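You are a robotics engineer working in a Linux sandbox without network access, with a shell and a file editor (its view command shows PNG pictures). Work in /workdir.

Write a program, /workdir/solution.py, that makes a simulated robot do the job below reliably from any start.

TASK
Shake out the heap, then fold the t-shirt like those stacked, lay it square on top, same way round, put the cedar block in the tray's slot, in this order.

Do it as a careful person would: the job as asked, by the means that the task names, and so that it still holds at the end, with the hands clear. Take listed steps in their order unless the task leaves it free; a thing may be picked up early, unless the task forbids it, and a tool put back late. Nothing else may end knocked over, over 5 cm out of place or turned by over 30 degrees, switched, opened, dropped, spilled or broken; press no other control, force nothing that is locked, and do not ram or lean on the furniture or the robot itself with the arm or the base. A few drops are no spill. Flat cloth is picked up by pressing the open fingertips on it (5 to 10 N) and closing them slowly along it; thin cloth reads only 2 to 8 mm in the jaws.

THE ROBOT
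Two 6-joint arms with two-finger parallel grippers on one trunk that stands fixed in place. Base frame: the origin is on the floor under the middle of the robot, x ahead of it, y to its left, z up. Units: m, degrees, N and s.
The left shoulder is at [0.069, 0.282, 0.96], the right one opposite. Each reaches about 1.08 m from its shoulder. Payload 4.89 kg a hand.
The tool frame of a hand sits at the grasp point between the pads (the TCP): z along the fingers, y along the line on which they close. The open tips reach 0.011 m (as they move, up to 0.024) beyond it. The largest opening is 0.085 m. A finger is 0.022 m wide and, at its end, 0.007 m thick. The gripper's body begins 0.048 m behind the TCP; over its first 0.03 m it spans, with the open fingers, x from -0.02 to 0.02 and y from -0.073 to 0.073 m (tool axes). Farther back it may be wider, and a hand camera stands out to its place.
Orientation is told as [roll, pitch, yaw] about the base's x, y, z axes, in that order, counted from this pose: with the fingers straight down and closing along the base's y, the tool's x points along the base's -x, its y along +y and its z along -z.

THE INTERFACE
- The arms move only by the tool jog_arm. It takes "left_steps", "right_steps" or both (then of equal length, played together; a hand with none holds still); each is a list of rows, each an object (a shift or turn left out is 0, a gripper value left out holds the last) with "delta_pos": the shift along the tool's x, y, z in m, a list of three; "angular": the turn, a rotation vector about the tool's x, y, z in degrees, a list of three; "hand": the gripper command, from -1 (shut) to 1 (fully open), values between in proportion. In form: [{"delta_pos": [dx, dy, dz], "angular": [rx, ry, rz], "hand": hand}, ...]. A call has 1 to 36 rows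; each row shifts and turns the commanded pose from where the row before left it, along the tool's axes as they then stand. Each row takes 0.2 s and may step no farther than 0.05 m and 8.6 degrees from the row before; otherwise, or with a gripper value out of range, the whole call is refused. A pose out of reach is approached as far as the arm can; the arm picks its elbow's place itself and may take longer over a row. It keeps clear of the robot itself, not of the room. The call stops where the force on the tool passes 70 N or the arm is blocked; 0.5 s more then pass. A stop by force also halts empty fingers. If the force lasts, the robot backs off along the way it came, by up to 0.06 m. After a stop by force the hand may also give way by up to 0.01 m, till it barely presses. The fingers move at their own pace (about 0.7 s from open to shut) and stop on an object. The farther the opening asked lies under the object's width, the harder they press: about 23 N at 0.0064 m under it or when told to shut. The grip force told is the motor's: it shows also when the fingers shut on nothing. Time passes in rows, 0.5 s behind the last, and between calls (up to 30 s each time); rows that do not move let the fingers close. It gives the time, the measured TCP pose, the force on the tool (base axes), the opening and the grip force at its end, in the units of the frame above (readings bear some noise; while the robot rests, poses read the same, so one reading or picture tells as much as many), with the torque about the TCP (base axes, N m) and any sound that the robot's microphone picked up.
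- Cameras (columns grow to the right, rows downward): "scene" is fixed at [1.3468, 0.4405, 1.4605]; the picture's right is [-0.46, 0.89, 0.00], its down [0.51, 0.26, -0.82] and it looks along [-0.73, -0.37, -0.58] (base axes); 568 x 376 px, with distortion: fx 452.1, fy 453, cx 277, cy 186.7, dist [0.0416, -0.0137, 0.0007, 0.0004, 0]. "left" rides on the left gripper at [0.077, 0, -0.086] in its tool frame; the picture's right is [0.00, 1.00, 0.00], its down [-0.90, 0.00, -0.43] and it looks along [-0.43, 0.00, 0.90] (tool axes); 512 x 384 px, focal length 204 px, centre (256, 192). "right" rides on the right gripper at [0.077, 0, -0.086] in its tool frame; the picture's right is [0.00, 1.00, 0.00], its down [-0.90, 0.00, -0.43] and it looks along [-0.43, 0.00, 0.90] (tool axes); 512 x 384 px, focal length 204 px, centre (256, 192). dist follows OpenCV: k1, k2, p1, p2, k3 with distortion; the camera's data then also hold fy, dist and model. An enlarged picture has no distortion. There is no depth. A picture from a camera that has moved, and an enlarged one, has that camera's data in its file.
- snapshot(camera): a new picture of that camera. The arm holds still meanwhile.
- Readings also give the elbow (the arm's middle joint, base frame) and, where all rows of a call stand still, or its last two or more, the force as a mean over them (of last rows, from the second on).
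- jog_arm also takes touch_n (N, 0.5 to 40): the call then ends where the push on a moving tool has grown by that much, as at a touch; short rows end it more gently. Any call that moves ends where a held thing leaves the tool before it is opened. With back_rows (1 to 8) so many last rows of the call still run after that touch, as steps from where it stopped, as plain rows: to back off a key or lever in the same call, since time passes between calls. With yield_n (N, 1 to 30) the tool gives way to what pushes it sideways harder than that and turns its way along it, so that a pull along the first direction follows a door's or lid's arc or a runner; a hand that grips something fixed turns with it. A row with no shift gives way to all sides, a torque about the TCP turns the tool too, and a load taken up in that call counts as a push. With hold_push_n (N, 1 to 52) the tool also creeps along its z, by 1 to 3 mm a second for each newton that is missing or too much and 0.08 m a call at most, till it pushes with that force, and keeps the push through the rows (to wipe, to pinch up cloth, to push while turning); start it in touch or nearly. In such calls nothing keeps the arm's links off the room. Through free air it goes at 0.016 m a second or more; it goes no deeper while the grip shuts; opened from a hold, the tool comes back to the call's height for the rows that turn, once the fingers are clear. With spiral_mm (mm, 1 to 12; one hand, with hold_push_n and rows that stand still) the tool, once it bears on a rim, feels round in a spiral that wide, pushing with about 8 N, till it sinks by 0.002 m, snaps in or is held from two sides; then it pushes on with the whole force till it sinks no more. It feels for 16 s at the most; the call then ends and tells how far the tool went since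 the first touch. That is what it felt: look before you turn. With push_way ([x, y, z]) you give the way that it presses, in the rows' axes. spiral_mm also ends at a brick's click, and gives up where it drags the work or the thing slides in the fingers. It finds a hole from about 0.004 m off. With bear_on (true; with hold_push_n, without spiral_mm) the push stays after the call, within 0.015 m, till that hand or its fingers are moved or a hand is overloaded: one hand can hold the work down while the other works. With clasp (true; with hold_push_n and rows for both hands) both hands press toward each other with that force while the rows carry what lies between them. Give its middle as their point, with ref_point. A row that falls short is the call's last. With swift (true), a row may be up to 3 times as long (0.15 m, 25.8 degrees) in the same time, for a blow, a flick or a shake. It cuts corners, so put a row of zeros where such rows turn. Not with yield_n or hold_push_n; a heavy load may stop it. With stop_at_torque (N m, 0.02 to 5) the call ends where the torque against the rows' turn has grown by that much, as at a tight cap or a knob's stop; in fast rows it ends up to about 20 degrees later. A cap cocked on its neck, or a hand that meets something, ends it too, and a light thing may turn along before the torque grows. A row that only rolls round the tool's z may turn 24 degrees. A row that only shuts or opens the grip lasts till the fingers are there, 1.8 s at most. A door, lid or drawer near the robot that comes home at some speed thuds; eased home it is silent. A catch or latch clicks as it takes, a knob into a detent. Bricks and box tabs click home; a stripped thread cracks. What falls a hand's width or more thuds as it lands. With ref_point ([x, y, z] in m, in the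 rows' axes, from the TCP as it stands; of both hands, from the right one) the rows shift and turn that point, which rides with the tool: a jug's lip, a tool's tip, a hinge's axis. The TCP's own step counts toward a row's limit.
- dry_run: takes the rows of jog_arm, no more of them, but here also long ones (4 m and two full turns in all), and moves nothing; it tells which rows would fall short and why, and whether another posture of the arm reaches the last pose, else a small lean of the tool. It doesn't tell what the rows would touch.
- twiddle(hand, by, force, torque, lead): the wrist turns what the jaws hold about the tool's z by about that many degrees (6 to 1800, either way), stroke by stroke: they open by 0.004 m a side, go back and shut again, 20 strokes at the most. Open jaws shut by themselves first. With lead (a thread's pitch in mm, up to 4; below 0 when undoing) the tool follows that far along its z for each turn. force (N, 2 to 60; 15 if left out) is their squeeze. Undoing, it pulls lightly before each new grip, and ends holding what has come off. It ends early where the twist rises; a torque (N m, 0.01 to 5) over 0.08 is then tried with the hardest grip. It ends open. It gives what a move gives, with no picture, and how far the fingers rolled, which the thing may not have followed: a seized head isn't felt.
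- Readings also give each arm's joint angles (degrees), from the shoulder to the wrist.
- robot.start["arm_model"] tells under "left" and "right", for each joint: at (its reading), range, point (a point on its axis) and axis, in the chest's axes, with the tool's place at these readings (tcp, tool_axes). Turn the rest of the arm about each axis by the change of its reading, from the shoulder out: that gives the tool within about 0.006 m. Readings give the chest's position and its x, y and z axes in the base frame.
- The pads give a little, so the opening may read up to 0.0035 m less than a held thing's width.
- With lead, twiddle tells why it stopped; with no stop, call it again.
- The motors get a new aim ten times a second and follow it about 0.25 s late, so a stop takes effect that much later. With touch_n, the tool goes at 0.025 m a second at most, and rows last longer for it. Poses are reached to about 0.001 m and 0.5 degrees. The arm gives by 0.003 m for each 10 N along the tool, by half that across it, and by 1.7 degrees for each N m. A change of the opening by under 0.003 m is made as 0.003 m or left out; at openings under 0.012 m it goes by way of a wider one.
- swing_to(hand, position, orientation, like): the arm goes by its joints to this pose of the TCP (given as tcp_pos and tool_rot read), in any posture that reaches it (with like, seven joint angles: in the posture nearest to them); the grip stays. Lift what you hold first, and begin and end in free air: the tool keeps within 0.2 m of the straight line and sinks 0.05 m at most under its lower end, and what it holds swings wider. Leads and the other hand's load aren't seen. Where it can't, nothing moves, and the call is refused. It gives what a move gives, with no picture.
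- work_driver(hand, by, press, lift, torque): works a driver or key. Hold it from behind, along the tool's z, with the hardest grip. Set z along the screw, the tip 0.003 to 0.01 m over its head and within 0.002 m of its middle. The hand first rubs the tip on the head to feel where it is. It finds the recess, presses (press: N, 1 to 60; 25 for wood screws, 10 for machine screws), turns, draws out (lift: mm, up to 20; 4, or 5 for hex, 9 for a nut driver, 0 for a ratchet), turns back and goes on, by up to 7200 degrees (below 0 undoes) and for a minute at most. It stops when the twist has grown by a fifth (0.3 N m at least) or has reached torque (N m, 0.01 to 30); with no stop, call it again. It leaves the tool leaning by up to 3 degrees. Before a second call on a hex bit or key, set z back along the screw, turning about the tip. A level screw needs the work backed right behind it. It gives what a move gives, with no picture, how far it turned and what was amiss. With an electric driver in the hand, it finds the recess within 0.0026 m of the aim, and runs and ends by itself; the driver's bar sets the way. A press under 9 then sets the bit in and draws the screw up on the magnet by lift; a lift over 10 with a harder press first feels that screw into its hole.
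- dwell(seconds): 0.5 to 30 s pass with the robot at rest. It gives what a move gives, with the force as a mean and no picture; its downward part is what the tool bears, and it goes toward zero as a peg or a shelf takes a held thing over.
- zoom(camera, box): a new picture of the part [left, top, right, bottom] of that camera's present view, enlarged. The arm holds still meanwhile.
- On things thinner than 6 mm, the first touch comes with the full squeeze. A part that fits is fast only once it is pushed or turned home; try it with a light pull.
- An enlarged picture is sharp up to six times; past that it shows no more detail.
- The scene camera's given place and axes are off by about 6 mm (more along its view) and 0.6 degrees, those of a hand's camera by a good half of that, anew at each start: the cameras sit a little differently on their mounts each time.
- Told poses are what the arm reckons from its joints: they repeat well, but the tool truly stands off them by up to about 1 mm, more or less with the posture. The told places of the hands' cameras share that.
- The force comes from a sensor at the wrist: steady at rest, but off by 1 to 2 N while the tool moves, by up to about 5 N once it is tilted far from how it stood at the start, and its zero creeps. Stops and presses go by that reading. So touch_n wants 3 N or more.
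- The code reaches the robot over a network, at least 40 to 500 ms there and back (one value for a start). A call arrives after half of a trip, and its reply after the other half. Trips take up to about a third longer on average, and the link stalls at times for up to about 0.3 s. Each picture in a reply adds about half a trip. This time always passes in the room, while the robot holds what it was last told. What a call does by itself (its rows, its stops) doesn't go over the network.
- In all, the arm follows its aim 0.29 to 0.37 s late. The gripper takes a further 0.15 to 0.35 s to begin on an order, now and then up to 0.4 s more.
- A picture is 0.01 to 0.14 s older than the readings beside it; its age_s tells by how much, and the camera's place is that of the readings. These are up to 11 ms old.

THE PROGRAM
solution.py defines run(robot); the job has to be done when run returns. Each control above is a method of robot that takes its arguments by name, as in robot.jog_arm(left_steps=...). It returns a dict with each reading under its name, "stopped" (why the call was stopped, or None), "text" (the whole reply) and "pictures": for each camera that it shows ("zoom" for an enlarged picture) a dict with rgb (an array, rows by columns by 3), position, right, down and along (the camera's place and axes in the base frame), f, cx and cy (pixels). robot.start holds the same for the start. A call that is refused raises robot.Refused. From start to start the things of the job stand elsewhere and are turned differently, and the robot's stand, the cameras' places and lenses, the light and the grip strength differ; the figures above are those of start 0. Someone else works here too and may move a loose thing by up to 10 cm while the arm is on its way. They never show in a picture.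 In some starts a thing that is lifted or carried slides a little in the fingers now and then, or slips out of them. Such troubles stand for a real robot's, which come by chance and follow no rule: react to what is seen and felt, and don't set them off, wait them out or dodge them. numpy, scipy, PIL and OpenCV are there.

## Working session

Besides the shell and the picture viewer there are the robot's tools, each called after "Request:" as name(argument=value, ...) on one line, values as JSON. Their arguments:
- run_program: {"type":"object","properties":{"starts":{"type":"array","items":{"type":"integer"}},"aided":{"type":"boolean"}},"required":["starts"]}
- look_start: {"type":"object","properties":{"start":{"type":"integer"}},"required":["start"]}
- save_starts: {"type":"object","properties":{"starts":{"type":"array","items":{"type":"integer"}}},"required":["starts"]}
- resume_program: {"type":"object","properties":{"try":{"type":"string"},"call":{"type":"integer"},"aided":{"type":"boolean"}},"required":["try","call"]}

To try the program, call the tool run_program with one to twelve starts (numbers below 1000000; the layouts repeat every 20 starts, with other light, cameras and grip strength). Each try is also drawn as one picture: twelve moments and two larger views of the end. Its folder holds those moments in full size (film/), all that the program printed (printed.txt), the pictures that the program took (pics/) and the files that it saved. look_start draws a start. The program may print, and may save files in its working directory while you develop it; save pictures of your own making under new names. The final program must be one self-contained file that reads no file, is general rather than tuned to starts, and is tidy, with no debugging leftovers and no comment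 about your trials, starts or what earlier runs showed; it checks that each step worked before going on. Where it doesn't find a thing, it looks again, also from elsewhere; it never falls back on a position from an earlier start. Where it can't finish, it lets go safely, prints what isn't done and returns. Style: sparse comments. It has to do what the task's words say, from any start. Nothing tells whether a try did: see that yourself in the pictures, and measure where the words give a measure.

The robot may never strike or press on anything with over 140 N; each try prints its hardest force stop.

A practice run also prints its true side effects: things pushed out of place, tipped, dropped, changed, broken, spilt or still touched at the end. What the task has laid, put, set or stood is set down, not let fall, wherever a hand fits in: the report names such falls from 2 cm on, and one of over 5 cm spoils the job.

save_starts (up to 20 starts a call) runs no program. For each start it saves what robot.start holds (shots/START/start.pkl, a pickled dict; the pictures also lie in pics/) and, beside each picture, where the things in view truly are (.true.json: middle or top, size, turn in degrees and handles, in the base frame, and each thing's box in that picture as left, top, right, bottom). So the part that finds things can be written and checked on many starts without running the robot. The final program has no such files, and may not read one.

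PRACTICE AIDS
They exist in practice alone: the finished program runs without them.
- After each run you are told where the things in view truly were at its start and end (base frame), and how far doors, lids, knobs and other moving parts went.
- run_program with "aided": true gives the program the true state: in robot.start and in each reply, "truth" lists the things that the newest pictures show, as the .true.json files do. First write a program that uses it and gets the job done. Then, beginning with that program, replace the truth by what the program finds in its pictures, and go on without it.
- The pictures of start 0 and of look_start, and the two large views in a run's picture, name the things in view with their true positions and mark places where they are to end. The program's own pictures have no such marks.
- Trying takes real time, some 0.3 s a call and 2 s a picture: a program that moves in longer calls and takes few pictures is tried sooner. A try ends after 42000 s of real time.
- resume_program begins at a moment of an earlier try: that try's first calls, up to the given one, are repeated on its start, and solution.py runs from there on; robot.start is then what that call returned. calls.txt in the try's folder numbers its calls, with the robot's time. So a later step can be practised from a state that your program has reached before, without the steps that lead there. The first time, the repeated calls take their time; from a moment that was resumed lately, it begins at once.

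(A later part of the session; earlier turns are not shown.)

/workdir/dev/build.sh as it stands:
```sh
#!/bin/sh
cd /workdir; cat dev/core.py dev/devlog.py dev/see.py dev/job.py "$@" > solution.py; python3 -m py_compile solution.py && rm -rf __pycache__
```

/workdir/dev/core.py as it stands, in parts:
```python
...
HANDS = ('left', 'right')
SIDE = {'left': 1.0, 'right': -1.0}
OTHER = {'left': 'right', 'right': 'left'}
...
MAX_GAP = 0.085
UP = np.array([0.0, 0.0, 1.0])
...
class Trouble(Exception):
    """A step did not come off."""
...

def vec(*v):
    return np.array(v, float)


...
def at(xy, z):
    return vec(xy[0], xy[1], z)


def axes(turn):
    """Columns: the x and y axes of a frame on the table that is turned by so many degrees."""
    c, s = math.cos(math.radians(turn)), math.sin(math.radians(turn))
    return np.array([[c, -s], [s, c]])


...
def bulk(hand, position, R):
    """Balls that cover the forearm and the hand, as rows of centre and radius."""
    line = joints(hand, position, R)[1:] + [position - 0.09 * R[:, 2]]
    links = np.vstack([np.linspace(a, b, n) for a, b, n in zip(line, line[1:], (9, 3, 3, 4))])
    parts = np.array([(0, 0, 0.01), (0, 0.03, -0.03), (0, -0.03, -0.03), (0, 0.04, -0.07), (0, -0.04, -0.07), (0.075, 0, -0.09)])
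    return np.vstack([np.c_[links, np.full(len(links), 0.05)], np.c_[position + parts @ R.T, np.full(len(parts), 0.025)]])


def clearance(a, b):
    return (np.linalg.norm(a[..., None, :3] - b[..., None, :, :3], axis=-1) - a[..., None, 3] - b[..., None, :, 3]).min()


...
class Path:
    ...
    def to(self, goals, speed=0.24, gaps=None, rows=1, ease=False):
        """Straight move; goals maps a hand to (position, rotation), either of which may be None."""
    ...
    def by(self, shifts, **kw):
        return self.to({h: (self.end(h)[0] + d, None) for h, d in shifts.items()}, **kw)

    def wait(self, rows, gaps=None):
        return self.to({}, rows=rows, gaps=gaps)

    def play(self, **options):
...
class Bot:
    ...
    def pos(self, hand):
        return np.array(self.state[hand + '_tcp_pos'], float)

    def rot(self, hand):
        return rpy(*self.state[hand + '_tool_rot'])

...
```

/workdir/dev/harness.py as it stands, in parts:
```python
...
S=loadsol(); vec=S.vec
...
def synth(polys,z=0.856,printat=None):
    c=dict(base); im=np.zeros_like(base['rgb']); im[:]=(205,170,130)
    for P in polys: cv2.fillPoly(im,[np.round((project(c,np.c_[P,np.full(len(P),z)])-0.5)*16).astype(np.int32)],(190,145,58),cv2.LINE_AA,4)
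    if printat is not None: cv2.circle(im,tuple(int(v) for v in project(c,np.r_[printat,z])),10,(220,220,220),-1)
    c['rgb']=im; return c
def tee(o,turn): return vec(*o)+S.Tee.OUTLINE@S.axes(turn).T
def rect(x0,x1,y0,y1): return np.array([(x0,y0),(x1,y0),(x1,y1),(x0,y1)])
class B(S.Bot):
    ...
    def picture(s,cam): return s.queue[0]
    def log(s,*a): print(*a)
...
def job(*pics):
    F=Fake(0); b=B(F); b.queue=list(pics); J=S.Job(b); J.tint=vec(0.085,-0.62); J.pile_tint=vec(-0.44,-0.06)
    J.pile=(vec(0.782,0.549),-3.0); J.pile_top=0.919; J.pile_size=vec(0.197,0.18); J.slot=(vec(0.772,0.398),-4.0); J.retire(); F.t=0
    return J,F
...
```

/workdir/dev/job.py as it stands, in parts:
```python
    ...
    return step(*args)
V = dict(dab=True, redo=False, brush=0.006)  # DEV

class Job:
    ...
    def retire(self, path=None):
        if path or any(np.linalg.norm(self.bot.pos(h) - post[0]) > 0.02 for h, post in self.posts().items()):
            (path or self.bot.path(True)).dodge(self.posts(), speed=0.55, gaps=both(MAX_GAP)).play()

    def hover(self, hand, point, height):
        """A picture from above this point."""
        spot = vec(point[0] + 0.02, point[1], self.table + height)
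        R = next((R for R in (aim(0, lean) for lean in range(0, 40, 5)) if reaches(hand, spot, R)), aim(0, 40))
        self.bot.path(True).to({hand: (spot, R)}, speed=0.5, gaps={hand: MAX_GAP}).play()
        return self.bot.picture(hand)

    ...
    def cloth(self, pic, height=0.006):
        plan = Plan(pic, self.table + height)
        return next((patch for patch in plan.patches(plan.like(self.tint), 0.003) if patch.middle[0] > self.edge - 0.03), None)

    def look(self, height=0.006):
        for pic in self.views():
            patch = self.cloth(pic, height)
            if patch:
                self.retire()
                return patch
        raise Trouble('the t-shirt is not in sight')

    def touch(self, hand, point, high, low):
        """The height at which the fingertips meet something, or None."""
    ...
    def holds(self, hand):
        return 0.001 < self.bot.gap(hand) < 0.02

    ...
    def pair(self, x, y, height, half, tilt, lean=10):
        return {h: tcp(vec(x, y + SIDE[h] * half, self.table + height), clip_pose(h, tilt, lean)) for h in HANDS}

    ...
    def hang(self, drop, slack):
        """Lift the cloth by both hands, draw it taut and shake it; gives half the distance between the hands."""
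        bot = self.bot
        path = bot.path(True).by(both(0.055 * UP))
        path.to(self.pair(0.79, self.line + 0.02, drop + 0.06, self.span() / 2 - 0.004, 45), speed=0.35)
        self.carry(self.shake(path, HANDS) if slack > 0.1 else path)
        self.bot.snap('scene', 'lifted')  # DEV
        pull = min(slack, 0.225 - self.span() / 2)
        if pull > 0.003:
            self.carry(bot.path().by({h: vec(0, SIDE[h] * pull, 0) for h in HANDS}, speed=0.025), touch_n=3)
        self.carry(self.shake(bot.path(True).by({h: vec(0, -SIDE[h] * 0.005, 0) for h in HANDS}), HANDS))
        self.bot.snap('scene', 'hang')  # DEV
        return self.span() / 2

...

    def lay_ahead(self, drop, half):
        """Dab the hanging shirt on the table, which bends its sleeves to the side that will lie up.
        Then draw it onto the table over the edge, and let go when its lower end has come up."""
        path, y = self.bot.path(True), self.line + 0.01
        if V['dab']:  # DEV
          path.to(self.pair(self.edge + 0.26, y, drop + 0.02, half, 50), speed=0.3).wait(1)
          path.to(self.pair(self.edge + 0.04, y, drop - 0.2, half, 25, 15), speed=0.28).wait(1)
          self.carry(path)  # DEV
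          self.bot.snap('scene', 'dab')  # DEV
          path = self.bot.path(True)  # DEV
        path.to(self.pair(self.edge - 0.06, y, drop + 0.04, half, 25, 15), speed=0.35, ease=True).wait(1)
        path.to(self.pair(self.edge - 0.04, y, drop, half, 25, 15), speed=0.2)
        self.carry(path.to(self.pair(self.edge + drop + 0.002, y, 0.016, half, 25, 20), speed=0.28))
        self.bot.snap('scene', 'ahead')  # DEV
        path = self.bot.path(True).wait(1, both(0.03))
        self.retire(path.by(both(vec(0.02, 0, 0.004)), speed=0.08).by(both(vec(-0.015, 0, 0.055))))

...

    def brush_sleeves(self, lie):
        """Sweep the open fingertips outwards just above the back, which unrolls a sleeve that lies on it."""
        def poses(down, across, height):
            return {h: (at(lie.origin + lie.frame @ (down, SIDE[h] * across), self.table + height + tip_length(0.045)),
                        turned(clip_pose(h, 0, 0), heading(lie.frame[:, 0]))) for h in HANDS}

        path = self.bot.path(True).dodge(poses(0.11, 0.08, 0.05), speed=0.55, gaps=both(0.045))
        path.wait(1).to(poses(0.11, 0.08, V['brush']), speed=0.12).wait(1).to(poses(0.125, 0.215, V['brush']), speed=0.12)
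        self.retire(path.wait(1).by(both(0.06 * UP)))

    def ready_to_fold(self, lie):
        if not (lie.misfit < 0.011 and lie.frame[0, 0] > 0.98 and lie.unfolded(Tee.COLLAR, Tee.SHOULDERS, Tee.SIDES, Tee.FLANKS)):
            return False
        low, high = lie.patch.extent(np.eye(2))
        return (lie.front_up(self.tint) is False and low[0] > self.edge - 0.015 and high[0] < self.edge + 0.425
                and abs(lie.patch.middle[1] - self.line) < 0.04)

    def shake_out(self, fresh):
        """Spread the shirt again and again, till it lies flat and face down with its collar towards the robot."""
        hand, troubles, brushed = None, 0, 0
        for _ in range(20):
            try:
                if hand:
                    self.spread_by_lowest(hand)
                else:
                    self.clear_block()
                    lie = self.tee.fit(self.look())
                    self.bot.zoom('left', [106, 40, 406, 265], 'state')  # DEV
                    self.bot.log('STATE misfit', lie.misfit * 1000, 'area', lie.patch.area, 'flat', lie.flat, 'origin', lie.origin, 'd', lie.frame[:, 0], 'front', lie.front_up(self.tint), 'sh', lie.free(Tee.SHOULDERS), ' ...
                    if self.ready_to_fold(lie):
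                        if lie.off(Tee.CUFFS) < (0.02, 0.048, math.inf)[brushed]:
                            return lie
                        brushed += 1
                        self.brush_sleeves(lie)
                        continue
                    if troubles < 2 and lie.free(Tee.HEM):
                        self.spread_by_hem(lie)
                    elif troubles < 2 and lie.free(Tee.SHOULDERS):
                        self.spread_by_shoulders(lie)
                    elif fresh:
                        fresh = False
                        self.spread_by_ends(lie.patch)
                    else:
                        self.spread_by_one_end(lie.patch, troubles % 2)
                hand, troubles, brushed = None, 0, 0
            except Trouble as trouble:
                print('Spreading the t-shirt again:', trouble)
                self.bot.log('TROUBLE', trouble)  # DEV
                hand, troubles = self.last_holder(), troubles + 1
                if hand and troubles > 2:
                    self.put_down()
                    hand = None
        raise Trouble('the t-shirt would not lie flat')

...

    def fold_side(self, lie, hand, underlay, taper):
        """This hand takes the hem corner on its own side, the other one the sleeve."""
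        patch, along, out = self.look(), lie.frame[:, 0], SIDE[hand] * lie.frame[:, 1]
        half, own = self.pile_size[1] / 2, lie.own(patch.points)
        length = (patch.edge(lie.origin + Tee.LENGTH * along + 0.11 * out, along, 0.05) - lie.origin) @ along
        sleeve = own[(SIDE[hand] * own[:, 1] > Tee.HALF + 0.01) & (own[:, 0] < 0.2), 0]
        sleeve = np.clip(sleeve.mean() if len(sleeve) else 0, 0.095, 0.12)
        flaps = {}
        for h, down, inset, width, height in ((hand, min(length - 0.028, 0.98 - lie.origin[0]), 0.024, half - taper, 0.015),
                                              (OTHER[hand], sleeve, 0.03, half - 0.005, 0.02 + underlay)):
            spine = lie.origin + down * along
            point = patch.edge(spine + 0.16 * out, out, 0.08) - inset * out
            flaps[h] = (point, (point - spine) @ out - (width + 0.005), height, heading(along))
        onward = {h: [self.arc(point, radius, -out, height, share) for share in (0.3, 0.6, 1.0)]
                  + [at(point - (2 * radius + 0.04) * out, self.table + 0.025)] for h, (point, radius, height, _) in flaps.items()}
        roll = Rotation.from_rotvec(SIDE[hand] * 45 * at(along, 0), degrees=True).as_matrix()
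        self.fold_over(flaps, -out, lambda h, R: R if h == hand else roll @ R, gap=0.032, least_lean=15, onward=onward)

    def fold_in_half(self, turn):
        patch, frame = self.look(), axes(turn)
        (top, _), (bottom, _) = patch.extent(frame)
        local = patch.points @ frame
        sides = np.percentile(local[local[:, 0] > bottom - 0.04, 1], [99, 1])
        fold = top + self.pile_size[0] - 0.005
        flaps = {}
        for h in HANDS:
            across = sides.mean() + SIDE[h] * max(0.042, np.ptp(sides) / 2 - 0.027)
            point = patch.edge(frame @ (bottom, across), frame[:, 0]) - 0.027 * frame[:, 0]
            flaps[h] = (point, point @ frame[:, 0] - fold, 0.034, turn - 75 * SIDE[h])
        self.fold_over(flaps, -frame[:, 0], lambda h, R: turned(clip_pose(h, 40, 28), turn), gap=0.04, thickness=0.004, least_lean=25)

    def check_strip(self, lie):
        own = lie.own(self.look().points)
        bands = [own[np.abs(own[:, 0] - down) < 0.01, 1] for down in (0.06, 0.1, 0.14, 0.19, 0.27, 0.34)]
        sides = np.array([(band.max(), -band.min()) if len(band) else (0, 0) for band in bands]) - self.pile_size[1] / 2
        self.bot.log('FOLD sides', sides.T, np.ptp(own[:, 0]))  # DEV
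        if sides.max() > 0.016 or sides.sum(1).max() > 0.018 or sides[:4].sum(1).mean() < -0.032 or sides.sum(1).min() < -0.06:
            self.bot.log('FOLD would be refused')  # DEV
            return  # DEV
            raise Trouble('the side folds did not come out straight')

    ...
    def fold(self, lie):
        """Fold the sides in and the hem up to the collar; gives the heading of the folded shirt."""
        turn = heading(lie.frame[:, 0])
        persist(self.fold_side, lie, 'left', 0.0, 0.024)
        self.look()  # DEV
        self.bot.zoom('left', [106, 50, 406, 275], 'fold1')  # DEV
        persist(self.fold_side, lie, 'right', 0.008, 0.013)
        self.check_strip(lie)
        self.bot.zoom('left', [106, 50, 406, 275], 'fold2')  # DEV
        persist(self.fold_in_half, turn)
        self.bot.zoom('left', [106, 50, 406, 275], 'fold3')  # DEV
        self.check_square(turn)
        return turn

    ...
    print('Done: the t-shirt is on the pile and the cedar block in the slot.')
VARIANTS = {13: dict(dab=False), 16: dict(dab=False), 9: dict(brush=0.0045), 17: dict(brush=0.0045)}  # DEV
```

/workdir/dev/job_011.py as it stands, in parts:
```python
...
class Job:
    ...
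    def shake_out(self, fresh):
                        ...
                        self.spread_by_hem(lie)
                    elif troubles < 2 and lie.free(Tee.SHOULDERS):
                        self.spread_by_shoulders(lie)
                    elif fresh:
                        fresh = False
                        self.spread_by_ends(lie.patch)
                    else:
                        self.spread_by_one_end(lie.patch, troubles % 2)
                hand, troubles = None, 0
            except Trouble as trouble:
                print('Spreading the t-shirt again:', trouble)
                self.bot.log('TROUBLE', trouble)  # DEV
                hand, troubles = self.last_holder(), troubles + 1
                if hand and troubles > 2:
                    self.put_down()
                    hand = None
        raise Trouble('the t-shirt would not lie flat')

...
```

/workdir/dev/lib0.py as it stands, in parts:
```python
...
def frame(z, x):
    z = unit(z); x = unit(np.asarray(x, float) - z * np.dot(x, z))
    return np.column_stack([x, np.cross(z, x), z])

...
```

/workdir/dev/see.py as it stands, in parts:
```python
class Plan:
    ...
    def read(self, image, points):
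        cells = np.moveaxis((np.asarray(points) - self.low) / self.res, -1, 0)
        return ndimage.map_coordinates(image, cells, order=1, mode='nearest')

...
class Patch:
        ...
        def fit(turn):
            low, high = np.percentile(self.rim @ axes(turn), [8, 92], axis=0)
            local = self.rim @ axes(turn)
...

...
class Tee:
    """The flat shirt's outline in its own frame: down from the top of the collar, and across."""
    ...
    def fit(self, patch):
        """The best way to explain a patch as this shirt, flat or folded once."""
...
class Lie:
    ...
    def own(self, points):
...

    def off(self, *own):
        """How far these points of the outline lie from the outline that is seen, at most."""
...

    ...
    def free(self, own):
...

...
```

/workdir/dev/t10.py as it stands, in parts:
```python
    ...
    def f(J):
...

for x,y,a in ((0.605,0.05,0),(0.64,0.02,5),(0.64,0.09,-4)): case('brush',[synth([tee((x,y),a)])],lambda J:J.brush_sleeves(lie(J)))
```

View /workdir/dev/a.png

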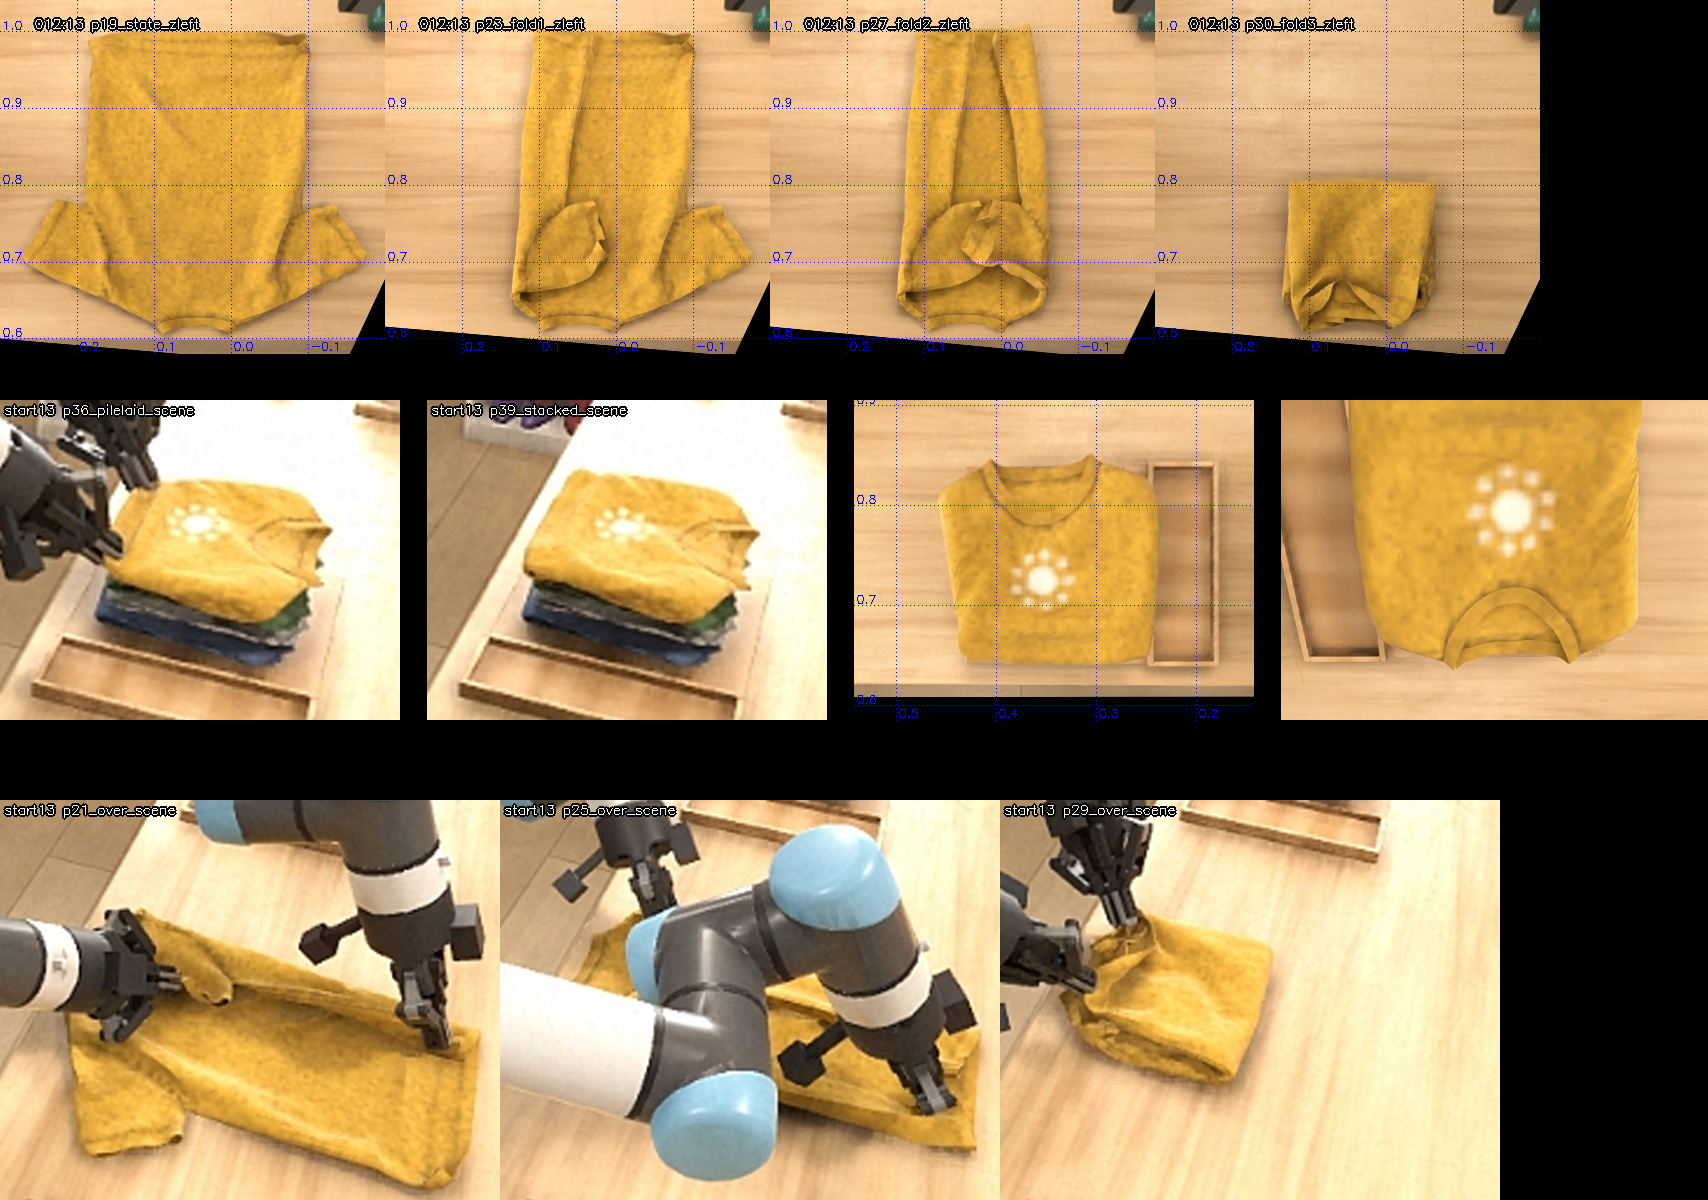

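```bash
cd /workdir/dev; cp job.py job_012.py; python3 - <<'E'
s=open('job.py').read()
def rep(a,b,n=1):
    global s
    assert s.count(a)==n,(a,s.count(a)); s=s.replace(a,b)
def cut(a,b,new=''):
    global s
    i=s.index(a); j=s.index(b,i); s=s[:i]+new+s[j:]
rep("V = dict(dab=True, redo=False, brush=0.006)","V = dict(redo=False)")
cut("    def brush_sleeves","    def ready_to_fold")
rep("hand, troubles, brushed = None, 0, 0\n        for _ in range(20):","hand, troubles = None, 0\n        for _ in range(14):")
cut("                        if lie.off(Tee.CUFFS) < (0.02","                    if troubles < 2 and lie.free(Tee.HEM)","                        return lie\n")
rep("hand, troubles, brushed = None, 0, 0","hand, troubles = None, 0")
cut("    def lay_ahead","        path.to(self.pair(self.edge - 0.06",'''    def lay_ahead(self, drop, half):
        """Draw the hanging shirt onto the table over its edge, and let go when its lower end has come up."""
        path, y = self.bot.path(True), self.line + 0.005
''')
rep('''    def hover(self, hand, point, height):
        """A picture from above this point."""''','''    def hover(self, hand, point, height, path=None):
        """A picture from above this point."""''')
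rep("        self.bot.path(True).to({hand: (spot, R)}, speed=0.5, gaps={hand: MAX_GAP}).play()","        (path or self.bot.path(True)).to({hand: (spot, R)}, speed=0.5, gaps={hand: MAX_GAP}).play()")
cut("        path = bot.path(True)\n        for gap in (0.015, 0.03):","    def fold_side",'''
    def let_go(self, hands, way):
        """A path that opens these hands, wipes the edge that they held flat and lifts them."""
        path = self.bot.path(True)
        for gap in (0.015, 0.03):
            path.by({h: at(0.008 * way, 0.006 * abs(self.bot.rot(h)[2, 1])) for h in hands}, gaps=dict.fromkeys(hands, gap))
        path.wait(1, dict.fromkeys(hands, 0.03)).by(dict.fromkeys(hands, at(0.025 * way, 0.004)), speed=0.08)
        return path.by(dict.fromkeys(hands, vec(-0.025, 0, 0.05)))

    def overhang(self, lie, patch, hand, stations):
        """How far the shirt reaches beyond the pile's width on this hand's side, at these distances from the collar."""
        down, across = lie.own(patch.points).T
        return vec(*(np.max(SIDE[hand] * across[np.abs(down - d) < 0.012], initial=0) for d in stations)) - self.pile_size[1] / 2

''')
rep('''"""This hand takes the hem corner on its own side, the other one the sleeve."""''','''"""This hand takes the hem corner on its own side, the other one the sleeve. The first lets go
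        and watches the fold while the second draws it in to the pile's width."""''')
rep("(OTHER[hand], sleeve, 0.03, half - 0.005,","(OTHER[hand], sleeve, 0.03, half - 0.003,")
rep('''gap=0.032, least_lean=15, onward=onward)
''','''gap=0.032, least_lean=15, onward=onward)
        pic = self.hover(hand, lie.origin + 0.02 * along + half * out, 0.28, self.let_go([hand], -out).by({hand: 0.06 * UP}))
        for _ in range(3):
            patch = self.cloth(pic, 0.012)
            over = self.overhang(lie, patch, hand, (0.06, 0.1, 0.14)) + 0.008 if patch else np.zeros(3)
            excess = (over.max() + over.mean()) / 2
            self.bot.log('FOLD held', hand, over - 0.008, excess)  # DEV
            if excess < 0.004 or not self.holds(OTHER[hand]):
                break
            shift = np.clip(over[0] - over[2], 0, 0.012) * along - min(1.8 * excess, 0.035) * out
            self.bot.path().by({OTHER[hand]: at(shift, 0)}, speed=0.1).play()
            pic = self.bot.picture(hand)
        self.retire(self.let_go([OTHER[hand]], -out))
''')
rep('''gap=0.04, thickness=0.004, least_lean=25)

    def check_strip''','''gap=0.04, thickness=0.004, least_lean=25)
        self.retire(self.let_go(HANDS, -frame[:, 0]))

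    def check_strip''')
cut("        own = lie.own(self.look().points)\n        bands","        if sides.max() > 0.016",'''        patch = self.look(0.01)
        sides = np.column_stack([self.overhang(lie, patch, h, (0.06, 0.1, 0.14, 0.19, 0.27, 0.34)) for h in HANDS])
        self.bot.log('FOLD sides', sides.T)  # DEV
''')
rep("'left', 0.0, 0.024)","'left', 0.0, 0.022)"); rep("'right', 0.008, 0.013)","'right', 0.008, 0.017)")
rep("raise Trouble('the t-shirt is not in sight')\n\n    def touch","raise Lost('the t-shirt is not in sight')\n\n    def touch")
rep('''            except Trouble as trouble:
                print('Spreading''','''            except Lost:
                raise
            except Trouble as trouble:
                print('Spreading''')
rep('''            except Trouble as trouble:
                print('Starting over''','''            except Lost:
                raise
            except Trouble as trouble:
                print('Starting over''')
s=s[:s.index("VARIANTS = ")]+"VARIANTS = {}  # DEV\n"
open('job.py','w').write(s)
s=open('core.py').read()
rep('''def vec(*v):''','''class Lost(Trouble):
    """A thing is nowhere to be seen."""


def vec(*v):''')
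open('core.py','w').write(s)
s=open('t10.py').read()
s=s[:s.index("for x,y,a in ((0.605,0.05,0),(0.64,0.02,5)")]
open('t10.py','w').write(s)
E
cat > t16.py <<'E'
from harness import *
def case(name,pics,f):
    print('==',name); J,F=job(*pics)
    try: f(J)
    except S.Trouble as e: print('TROUBLE',e)
    print('   t=%.1f calls=%d'%(F.t,F.n))
_h=S.Job.hover
def hov(self,hand,*a):
    r=_h(self,hand,*a); print('   hover',hand,self.bot.pos(hand),self.bot.state[hand+'_tool_rot'],'room %.3f'%S.clearance(*(S.bulk(h,self.bot.pos(h),self.bot.rot(h)) for h in S.HANDS))); return r
S.Job.hover=hov
lie=lambda J:J.tee.fit(J.look())
for x,y,a in ((0.605,0.05,0),(0.635,0.03,3),(0.6,0.08,-3)):
    O=S.Tee.OUTLINE; lim=0.11+(0.07-0.11)*(O[:,0]-0.12)/0.245
    H=O.copy(); H[:,1]=np.minimum(O[:,1],lim); H2=H.copy(); H2[:,1]=np.maximum(H[:,1],-lim)
    P=lambda Q: synth([vec(x,y)+Q@S.axes(a).T])
    case('fold',[P(O),P(H),P(H2),P(rect(0,0.2,-0.088,0.088))],lambda J:J.fold(lie(J)))
E
./build.sh; python3 t16.py; sed -n '/def fold_over/,/def fold_in_half/p' job.py
```

```text
== fold
   postures {'left': ([0.96, 0.18], 'want', 0, 'yaw', 0, 'lean', 20), 'right': ([0.72, 0.25], 'want', 0, 'yaw', 15, 'lean', 25)}
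   hover left [0.645 0.139 1.13 ] [1.6582472626312178e-16, 0.0, -4.4891866069241766e-17] room 0.167
FOLD held left [0.031 0.025 0.019] 0.03602523715383112
FOLD held left [0.031 0.025 0.019] 0.03602523715383112
FOLD held left [0.031 0.025 0.019] 0.03602523715383112
   postures {'right': ([0.96, -0.08], 'want', 0, 'yaw', 30, 'lean', 30), 'left': ([0.72, -0.15], 'want', 0, 'yaw', 0, 'lean', 35)}
   hover right [ 0.646 -0.041  1.13 ] [2.5140435947681856e-15, 0.0, -1.0177852489683738e-14] room 0.149
FOLD held right [0.027 0.021 0.015] 0.03201573533963868
FOLD held right [0.027 0.021 0.015] 0.03201573533963868
FOLD held right [0.027 0.021 0.015] 0.03201573533963868
FOLD sides [[ 0.031  0.025  0.019  0.01  -0.002 -0.014]
 [ 0.029  0.023  0.015  0.01  -0.004 -0.016]]
FOLD would be refused
   postures {'left': ([0.99, 0.09], 'want', -75, 'yaw', -60, 'lean', 30), 'right': ([0.99, 0.01], 'want', 75, 'yaw', 60, 'lean', 40)}
FOLD cross [0.196 0.174] 1.0161151407626072 0.3192366059138232
   t=49.2 calls=21
== fold
   postures {'left': ([0.97, 0.18], 'want', 3, 'yaw', -12, 'lean', 25), 'right': ([0.74, 0.24], 'want', 3, 'yaw', 3, 'lean', 40)}
   hover left [0.67 0.12 1.13] [-6.3558363301759235e-16, 1.2722218725854067e-14, 3.6673258299101215e-15] room 0.156
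FOLD held left [0.033 0.027 0.02 ] 0.03767429406001361
FOLD held left [0.033 0.027 0.02 ] 0.03767429406001361
FOLD held left [0.033 0.027 0.02 ] 0.03767429406001361
   postures {'right': ([0.99, -0.09], 'want', 3, 'yaw', 48, 'lean', 35), 'left': ([0.76, -0.17], 'want', 3, 'yaw', 3, 'lean', 35)}
   hover right [ 0.68 -0.06  1.13] [-2.309595213491313e-15, 1.2722218725854067e-14, -1.671924250890947e-14] room 0.148
FOLD held right [0.028 0.022 0.016] 0.03279680899128635
FOLD held right [0.028 0.022 0.016] 0.03279680899128635
FOLD held right [0.028 0.022 0.016] 0.03279680899128635
FOLD sides [[ 0.033  0.027  0.02   0.012 -0.003 -0.013]
 [ 0.028  0.022  0.016  0.007 -0.005 -0.017]]
FOLD would be refused
   postures {'left': ([1.01, 0.09], 'want', -72, 'yaw', -57, 'lean', 35), 'right': ([1.02, 0.01], 'want', 78, 'yaw', 33, 'lean', 40)}
FOLD cross [0.197 0.174] 1.0114582800657852 3.1609738283478266
   t=49.2 calls=21
== fold
   postures {'left': ([0.97, 0.19], 'want', -3, 'yaw', -18, 'lean', 20), 'right': ([0.73, 0.28], 'want', -3, 'yaw', 12, 'lean', 30)}
   hover left [0.644 0.168 1.13 ] [-1.3793194141101692e-15, 0.0, -2.5915445955358818e-15] room 0.169
FOLD held left [0.031 0.025 0.019] 0.03636921339760748
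FOLD held left [0.031 0.025 0.019] 0.03636921339760748
FOLD held left [0.031 0.025 0.019] 0.03636921339760748
   postures {'right': ([0.95, -0.07], 'want', -3, 'yaw', 27, 'lean', 30), 'left': ([0.71, -0.13], 'want', -3, 'yaw', -3, 'lean', 35)}
   hover right [ 0.635 -0.012  1.13 ] [-1.8222943822901487e-15, 0.0, -1.2916120828927286e-14] room 0.148
FOLD held right [0.029 0.023 0.017] 0.03392103407212091
FOLD held right [0.029 0.023 0.017] 0.03392103407212091
FOLD held right [0.029 0.023 0.017] 0.03392103407212091
FOLD sides [[ 0.032  0.026  0.019  0.01  -0.002 -0.014]
 [ 0.029  0.023  0.017  0.008 -0.004 -0.016]]
FOLD would be refused
   postures {'left': ([0.98, 0.1], 'want', -78, 'yaw', -63, 'lean', 30), 'right': ([0.98, 0.02], 'want', 72, 'yaw', 57, 'lean', 35)}
FOLD cross [0.197 0.174] 1.0115888370309825 -2.961155274682601
   t=49.2 calls=21
    def fold_over(self, flaps, way, finish, **options):
        """flaps: hand -> (point, its distance from the fold, height at the end, yaw). Turns the flap over;
        finish gives a hand's last rotation from its first."""
        bot = self.bot
        self.pinch({h: (flap[0], -way, flap[3]) for h, flap in flaps.items()}, **options)
        start = {h: bot.rot(h) for h in HANDS}
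        path = bot.path()
        for share in np.linspace(0, 1, 10)[1:]:
            path.to({h: tcp(self.arc(point, radius, way, height, share), blend(start[h], finish(h, start[h]), share))
                     for h, (point, radius, height, _) in flaps.items()}, speed=0.17)
        path.play()
        self.bot.snap('scene', 'over')  # DEV

    def let_go(self, hands, way):
        """A path that opens these hands, wipes the edge that they held flat and lifts them."""
        path = self.bot.path(True)
        for gap in (0.015, 0.03):
            path.by({h: at(0.008 * way, 0.006 * abs(self.bot.rot(h)[2, 1])) for h in hands}, gaps=dict.fromkeys(hands, gap))
        path.wait(1, dict.fromkeys(hands, 0.03)).by(dict.fromkeys(hands, at(0.025 * way, 0.004)), speed=0.08)
        return path.by(dict.fromkeys(hands, vec(-0.025, 0, 0.05)))

    def overhang(self, lie, patch, hand, stations):
        """How far the shirt reaches beyond the pile's width on this hand's side, at these distances from the collar."""
        down, across = lie.own(patch.points).T
        return vec(*(np.max(SIDE[hand] * across[np.abs(down - d) < 0.012], initial=0) for d in stations)) - self.pile_size[1] / 2

    def fold_side(self, lie, hand, underlay, taper):
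        """This hand takes the hem corner on its own side, the other one the sleeve. The first lets go
        and watches the fold while the second draws it in to the pile's width."""
        patch, along, out = self.look(), lie.frame[:, 0], SIDE[hand] * lie.frame[:, 1]
        half, own = self.pile_size[1] / 2, lie.own(patch.points)
        length = (patch.edge(lie.origin + Tee.LENGTH * along + 0.11 * out, along, 0.05) - lie.origin) @ along
        sleeve = own[(SIDE[hand] * own[:, 1] > Tee.HALF + 0.01) & (own[:, 0] < 0.2), 0]
        sleeve = np.clip(sleeve.mean() if len(sleeve) else 0, 0.095, 0.12)
        flaps = {}
        for h, down, inset, width, height in ((hand, min(length - 0.028, 0.98 - lie.origin[0]), 0.024, half - taper, 0.015),
                                              (OTHER[hand], sleeve, 0.03, half - 0.003, 0.02 + underlay)):
            spine = lie.origin + down * along
            point = patch.edge(spine + 0.16 * out, out, 0.08) - inset * out
            flaps[h] = (point, (point - spine) @ out - (width + 0.005), height, heading(along))
        onward = {h: [self.arc(point, radius, -out, height, share) for share in (0.3, 0.6, 1.0)]
                  + [at(point - (2 * radius + 0.04) * out, self.table + 0.025)] for h, (point, radius, height, _) in flaps.items()}
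        roll = Rotation.from_rotvec(SIDE[hand] * 45 * at(along, 0), degrees=True).as_matrix()
        self.fold_over(flaps, -out, lambda h, R: R if h == hand else roll @ R, gap=0.032, least_lean=15, onward=onward)
        pic = self.hover(hand, lie.origin + 0.02 * along + half * out, 0.28, self.let_go([hand], -out).by({hand: 0.06 * UP}))
        for _ in range(3):
            patch = self.cloth(pic, 0.012)
            over = self.overhang(lie, patch, hand, (0.06, 0.1, 0.14)) + 0.008 if patch else np.zeros(3)
            excess = (over.max() + over.mean()) / 2
            self.bot.log('FOLD held', hand, over - 0.008, excess)  # DEV
            if excess < 0.004 or not self.holds(OTHER[hand]):
                break
            shift = np.clip(over[0] - over[2], 0, 0.012) * along - min(1.8 * excess, 0.035) * out
            self.bot.path().by({OTHER[hand]: at(shift, 0)}, speed=0.1).play()
            pic = self.bot.picture(hand)
        self.retire(self.let_go([OTHER[hand]], -out))

    def fold_in_half(self, turn):
```

```bash
cd /workdir; ls; ls runs | tail -8; wc -l dev/core.py dev/see.py dev/job.py dev/devlog.py solution.py; cat dev/build.sh; cat dev/devlog.py
```

```text
dev
pics
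runs
shots
solution.py
start0
011_start5
011_start6
012_start13
012_start15
012_start16
012_start17
012_start18
012_start9
   241 dev/core.py
   287 dev/see.py
   707 dev/job.py
    50 dev/devlog.py
  1285 solution.py
  2570 total
#!/bin/sh
cd /workdir; cat dev/core.py dev/devlog.py dev/see.py dev/job.py "$@" > solution.py; python3 -m py_compile solution.py && rm -rf __pycache__

import pickle, time, json, os, sys
CAP = 6300; T0 = time.monotonic()
class DevBot(Bot):
    def __init__(self, robot):
        super().__init__(robot)
        self.n = 0; self.k = 0; self.real = 0; self.f = open('log.txt', 'a'); self.truth = robot.start.get('truth')
    def log(self, *a):
        f = lambda x: np.round(x, 3).tolist() if isinstance(x, (np.ndarray, float, np.floating)) else tuple(map(f, x)) if isinstance(x, tuple) else x
        print(*map(f, a), file=self.f); self.f.flush()
    def call(self, name, **args):
        t = time.time()
        if self.real > CAP: print('cap'); sys.stdout.flush(); os._exit(0)
        r = super().call(name, **args); self.n += 1; self.real += time.time() - t
        if r.get('truth'): self.truth = r['truth']
        if name not in ('snapshot', 'zoom'):
            s = self.state
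            n = max(len(args.get('left_steps', [])), len(args.get('right_steps', [])))
            self.log('#%d %s n=%d t=%.1f real=%.0f' % (self.n, name, n, s['clock'], time.time() - t), (r.get('stopped') or '')[:60], {k: v for k, v in args.items() if 'steps' not in k} or '',
                     *['| %s %s %s F%s g%.4f' % (h[0], np.round(s[h + '_tcp_pos'], 3).tolist(), np.round(s[h + '_tool_rot']).astype(int).tolist(), s[h + '_force'], s[h + '_finger_gap']) for h in HANDS if h + '_steps' in args or name != 'jog_arm'])
            for line in r['text'].split('\n'):
                if line and not line.startswith(('left_', 'right_', 'clock', 'chest')) and 'joints allow' not in line and 'as much as was asked' not in line: self.log('     !', line[:200])
            t = self.shirt()
            if t and r.get('truth') and t['own_corners'] != getattr(self, 'was', 0): self.was = t['own_corners']; self.log('     T', t['own_corners'], t['neck'], t['lies_open'], t['top_z'])
        return r
    def shirt(self):
        for t in self.truth or []:
            if 'lies_open' in t: return t
    def thing(self, name):
        for t in self.truth or []:
            if name in t['name']: return t
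    def keep(self, pic, tag):
        self.k += 1
        name = 'p%02d_%s' % (self.k, tag)
        cv2.imwrite(name + '.png', pic['rgb'][:, :, ::-1])
        d = {k: (v.tolist() if isinstance(v, np.ndarray) else v) for k, v in pic.items() if k != 'rgb'}
        d['truth'] = self.shirt(); d['state'] = {k: v for k, v in self.state.items() if k.startswith(('left_', 'right_'))}
        json.dump(d, open(name + '.json', 'w'))
        self.log('   #%d pic' % self.n, name)
        return pic
    def picture(self, camera):
        return self.snap(camera, 'look')
    def snap(self, cam, tag):
        return self.keep(self.call('snapshot', camera=cam)['pictures'][cam], tag + '_' + cam)
    def zoom(self, cam, box, tag):
        return self.keep(self.call('zoom', camera=cam, box=box)['pictures']['zoom'], tag + '_z' + cam)

def start_no(robot):
    xs = [1.3468, 1.322, 1.2621, 0.9779, 0.7984, 0.854, 1.6986, 1.2011, 1.3075, 1.0863, 0.8162, 0.7302, 1.3605, 0.8358, 1.1151, 1.2305, 0.7973, 1.0562, 1.1271, 1.3938]
    return int(np.argmin(np.abs(np.array(xs) - robot.start['pictures']['scene']['position'][0])))
```

```bash
cd /workdir/dev; grep -n "^def \|^class \|    def " job.py core.py see.py
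```

```text
job.py:3:def turned(R, yaw=0.0, tilt=0.0):
job.py:8:def blend(a, b, share):
job.py:12:def facing(hand, way):
job.py:17:def both(value):
job.py:21:def persist(step, *args):
job.py:32:class Job:
job.py:33:    def __init__(self, bot):
job.py:40:    def posts(self):
job.py:44:    def aside(self, hand):
job.py:47:    def retire(self, path=None):
job.py:51:    def hover(self, hand, point, height, path=None):
job.py:58:    def views(self):
job.py:66:    def cloth(self, pic, height=0.006):
job.py:70:    def look(self, height=0.006):
job.py:78:    def touch(self, hand, point, high, low):
job.py:88:    def survey(self):
job.py:117:    def find_pile(self):
job.py:130:    def find_slot(self):
job.py:142:    def pinch(self, spots, gap=0.034, thickness=0.002, least_lean=0, onward=None, path=None, feel_from=0.0):
job.py:173:    def holds(self, hand):
job.py:176:    def carry(self, path, hands=HANDS, **options):
job.py:184:    def pinch_edges(self, patch, points, out, inset=0.027, **options):
job.py:189:    def grip_point(self, patch, tip):
job.py:198:    def last_holder(self):
job.py:206:    def put_down(self):
job.py:219:    def shake(self, path, hands):
job.py:224:    def pair(self, x, y, height, half, tilt, lean=10):
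job.py:227:    def span(self):
job.py:231:    def hang(self, drop, slack):
job.py:245:    def lay(self, drop, end, half):
job.py:253:    def lay_ahead(self, drop, half):
job.py:263:    def trail(self, hand):
job.py:272:    def spread_by_ends(self, patch):
job.py:278:    def spread_by_lowest(self, hand):
job.py:296:    def spread_by_one_end(self, patch, which):
job.py:303:    def take_edge(self, lie, own, down):
job.py:310:    def spread_by_hem(self, lie):
job.py:317:    def spread_by_shoulders(self, lie):
job.py:321:    def change_hands(self, far):
job.py:325:        def tips(share, shift, height):
job.py:343:    def ready_to_fold(self, lie):
job.py:350:    def shake_out(self, fresh):
job.py:387:    def arc(self, point, radius, way, height, share):
job.py:391:    def fold_over(self, flaps, way, finish, **options):
job.py:404:    def let_go(self, hands, way):
job.py:412:    def overhang(self, lie, patch, hand, stations):
job.py:417:    def fold_side(self, lie, hand, underlay, taper):
job.py:448:    def fold_in_half(self, turn):
job.py:462:    def check_strip(self, lie):
job.py:471:    def check_square(self, turn):
job.py:478:    def fold(self, lie):
job.py:494:    def slide_tray(self, shift):
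job.py:510:    def over_pile(self, middle, turn, ahead, height, half, tilt):
job.py:514:    def draw_tray_near(self):
job.py:532:    def return_tray(self):
job.py:544:    def stack(self, turn):
job.py:565:    def stack_fault(self):
job.py:587:    def clear_tray(self):
job.py:600:    def do_shirt(self):
job.py:621:    def locate_block(self, hand, near):
job.py:625:    def search_block(self):
job.py:632:    def in_slot(self, middle, turn):
job.py:637:    def move_block(self, hand, middle, turn, target, target_turn):
job.py:656:    def clear_block(self):
job.py:665:    def place_block(self):
job.py:679:    def give_up(self):
job.py:690:def run(robot):
core.py:19:class Trouble(Exception):
core.py:23:class Missed(Trouble):
core.py:27:class Lost(Trouble):
core.py:31:def vec(*v):
core.py:35:def unit(v):
core.py:40:def at(xy, z):
core.py:44:def axes(turn):
core.py:50:def heading(v):
core.py:54:def rpy(roll=0.0, pitch=0.0, yaw=0.0):
core.py:58:def aim(yaw=0.0, lean=0.0, roll=0.0):
core.py:63:def tip_length(gap):
core.py:68:def clip_pose(hand, tilt, lean):
core.py:73:def joints(hand, position, R):
core.py:87:def reaches(hand, position, R):
core.py:93:def bulk(hand, position, R):
core.py:101:def clearance(a, b):
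core.py:105:def tcp(tip, R):
core.py:110:def postures(routes, yaws, least_lean=0):
core.py:128:def turn_between(a, b):
core.py:132:class Path:
core.py:135:    def __init__(self, bot, swift=False):
core.py:141:    def end(self, hand):
core.py:144:    def to(self, goals, speed=0.24, gaps=None, rows=1, ease=False):
core.py:167:    def room(self, first=0):
core.py:171:    def dodge(self, goals, **kw):
core.py:185:    def by(self, shifts, **kw):
core.py:188:    def wait(self, rows, gaps=None):
core.py:191:    def play(self, **options):
core.py:211:class Bot:
core.py:212:    def __init__(self, robot):
core.py:216:    def call(self, name, **args):
core.py:225:    def pos(self, hand):
core.py:228:    def rot(self, hand):
core.py:231:    def gap(self, hand):
core.py:234:    def force(self, hand):
core.py:237:    def picture(self, camera):
core.py:240:    def path(self, swift=False):
see.py:3:class Plan:
see.py:6:    def __init__(self, pic, z, low=(0.4, -0.6), high=(1.12, 0.85), res=0.002):
see.py:23:    def read(self, image, points):
see.py:27:    def share(self, tint):
see.py:31:    def like(self, tint):
see.py:36:    def patches(self, mask, least):
see.py:43:class Patch:
see.py:46:    def __init__(self, plan, mask):
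see.py:56:    def outside(self, points):
see.py:62:    def box(self):
see.py:64:        def fit(turn):
see.py:73:    def extent(self, frame):
see.py:77:    def edge(self, point, out, span=0.04):
see.py:85:    def ends(self):
see.py:90:    def deepest(self):
see.py:93:    def inward(self, tip, depth):
see.py:99:def signed_distance(mask):
see.py:103:def lookup(field, cells):
see.py:109:def level_height(pics, low, high, heights):
see.py:111:    def agreement(z):
see.py:121:class Tee:
see.py:132:    def __init__(self):
see.py:140:    def outside(self, local):
see.py:143:    def misfit(self, patch, rim, guesses):
see.py:149:        def beyond(p):
see.py:152:        def local(p):
see.py:166:    def fit(self, patch):
see.py:195:class Lie:
see.py:198:    def __init__(self, tee, patch, guess, misfit, flat):
see.py:205:    def past(self, points):
see.py:208:    def mirror(self, points):
see.py:211:    def place(self, own):
see.py:216:    def own(self, points):
see.py:219:    def off(self, *own):
see.py:223:    def single(self, own):
see.py:229:    def free(self, own):
see.py:232:    def unfolded(self, *own):
see.py:237:    def front_up(self, tint):
see.py:248:def table_edge(plan, y_range):
see.py:257:def find_slot(plan, middle, turn, sideways):
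see.py:264:    def contrast(centres, angle):
see.py:278:def find_block(plan):
```

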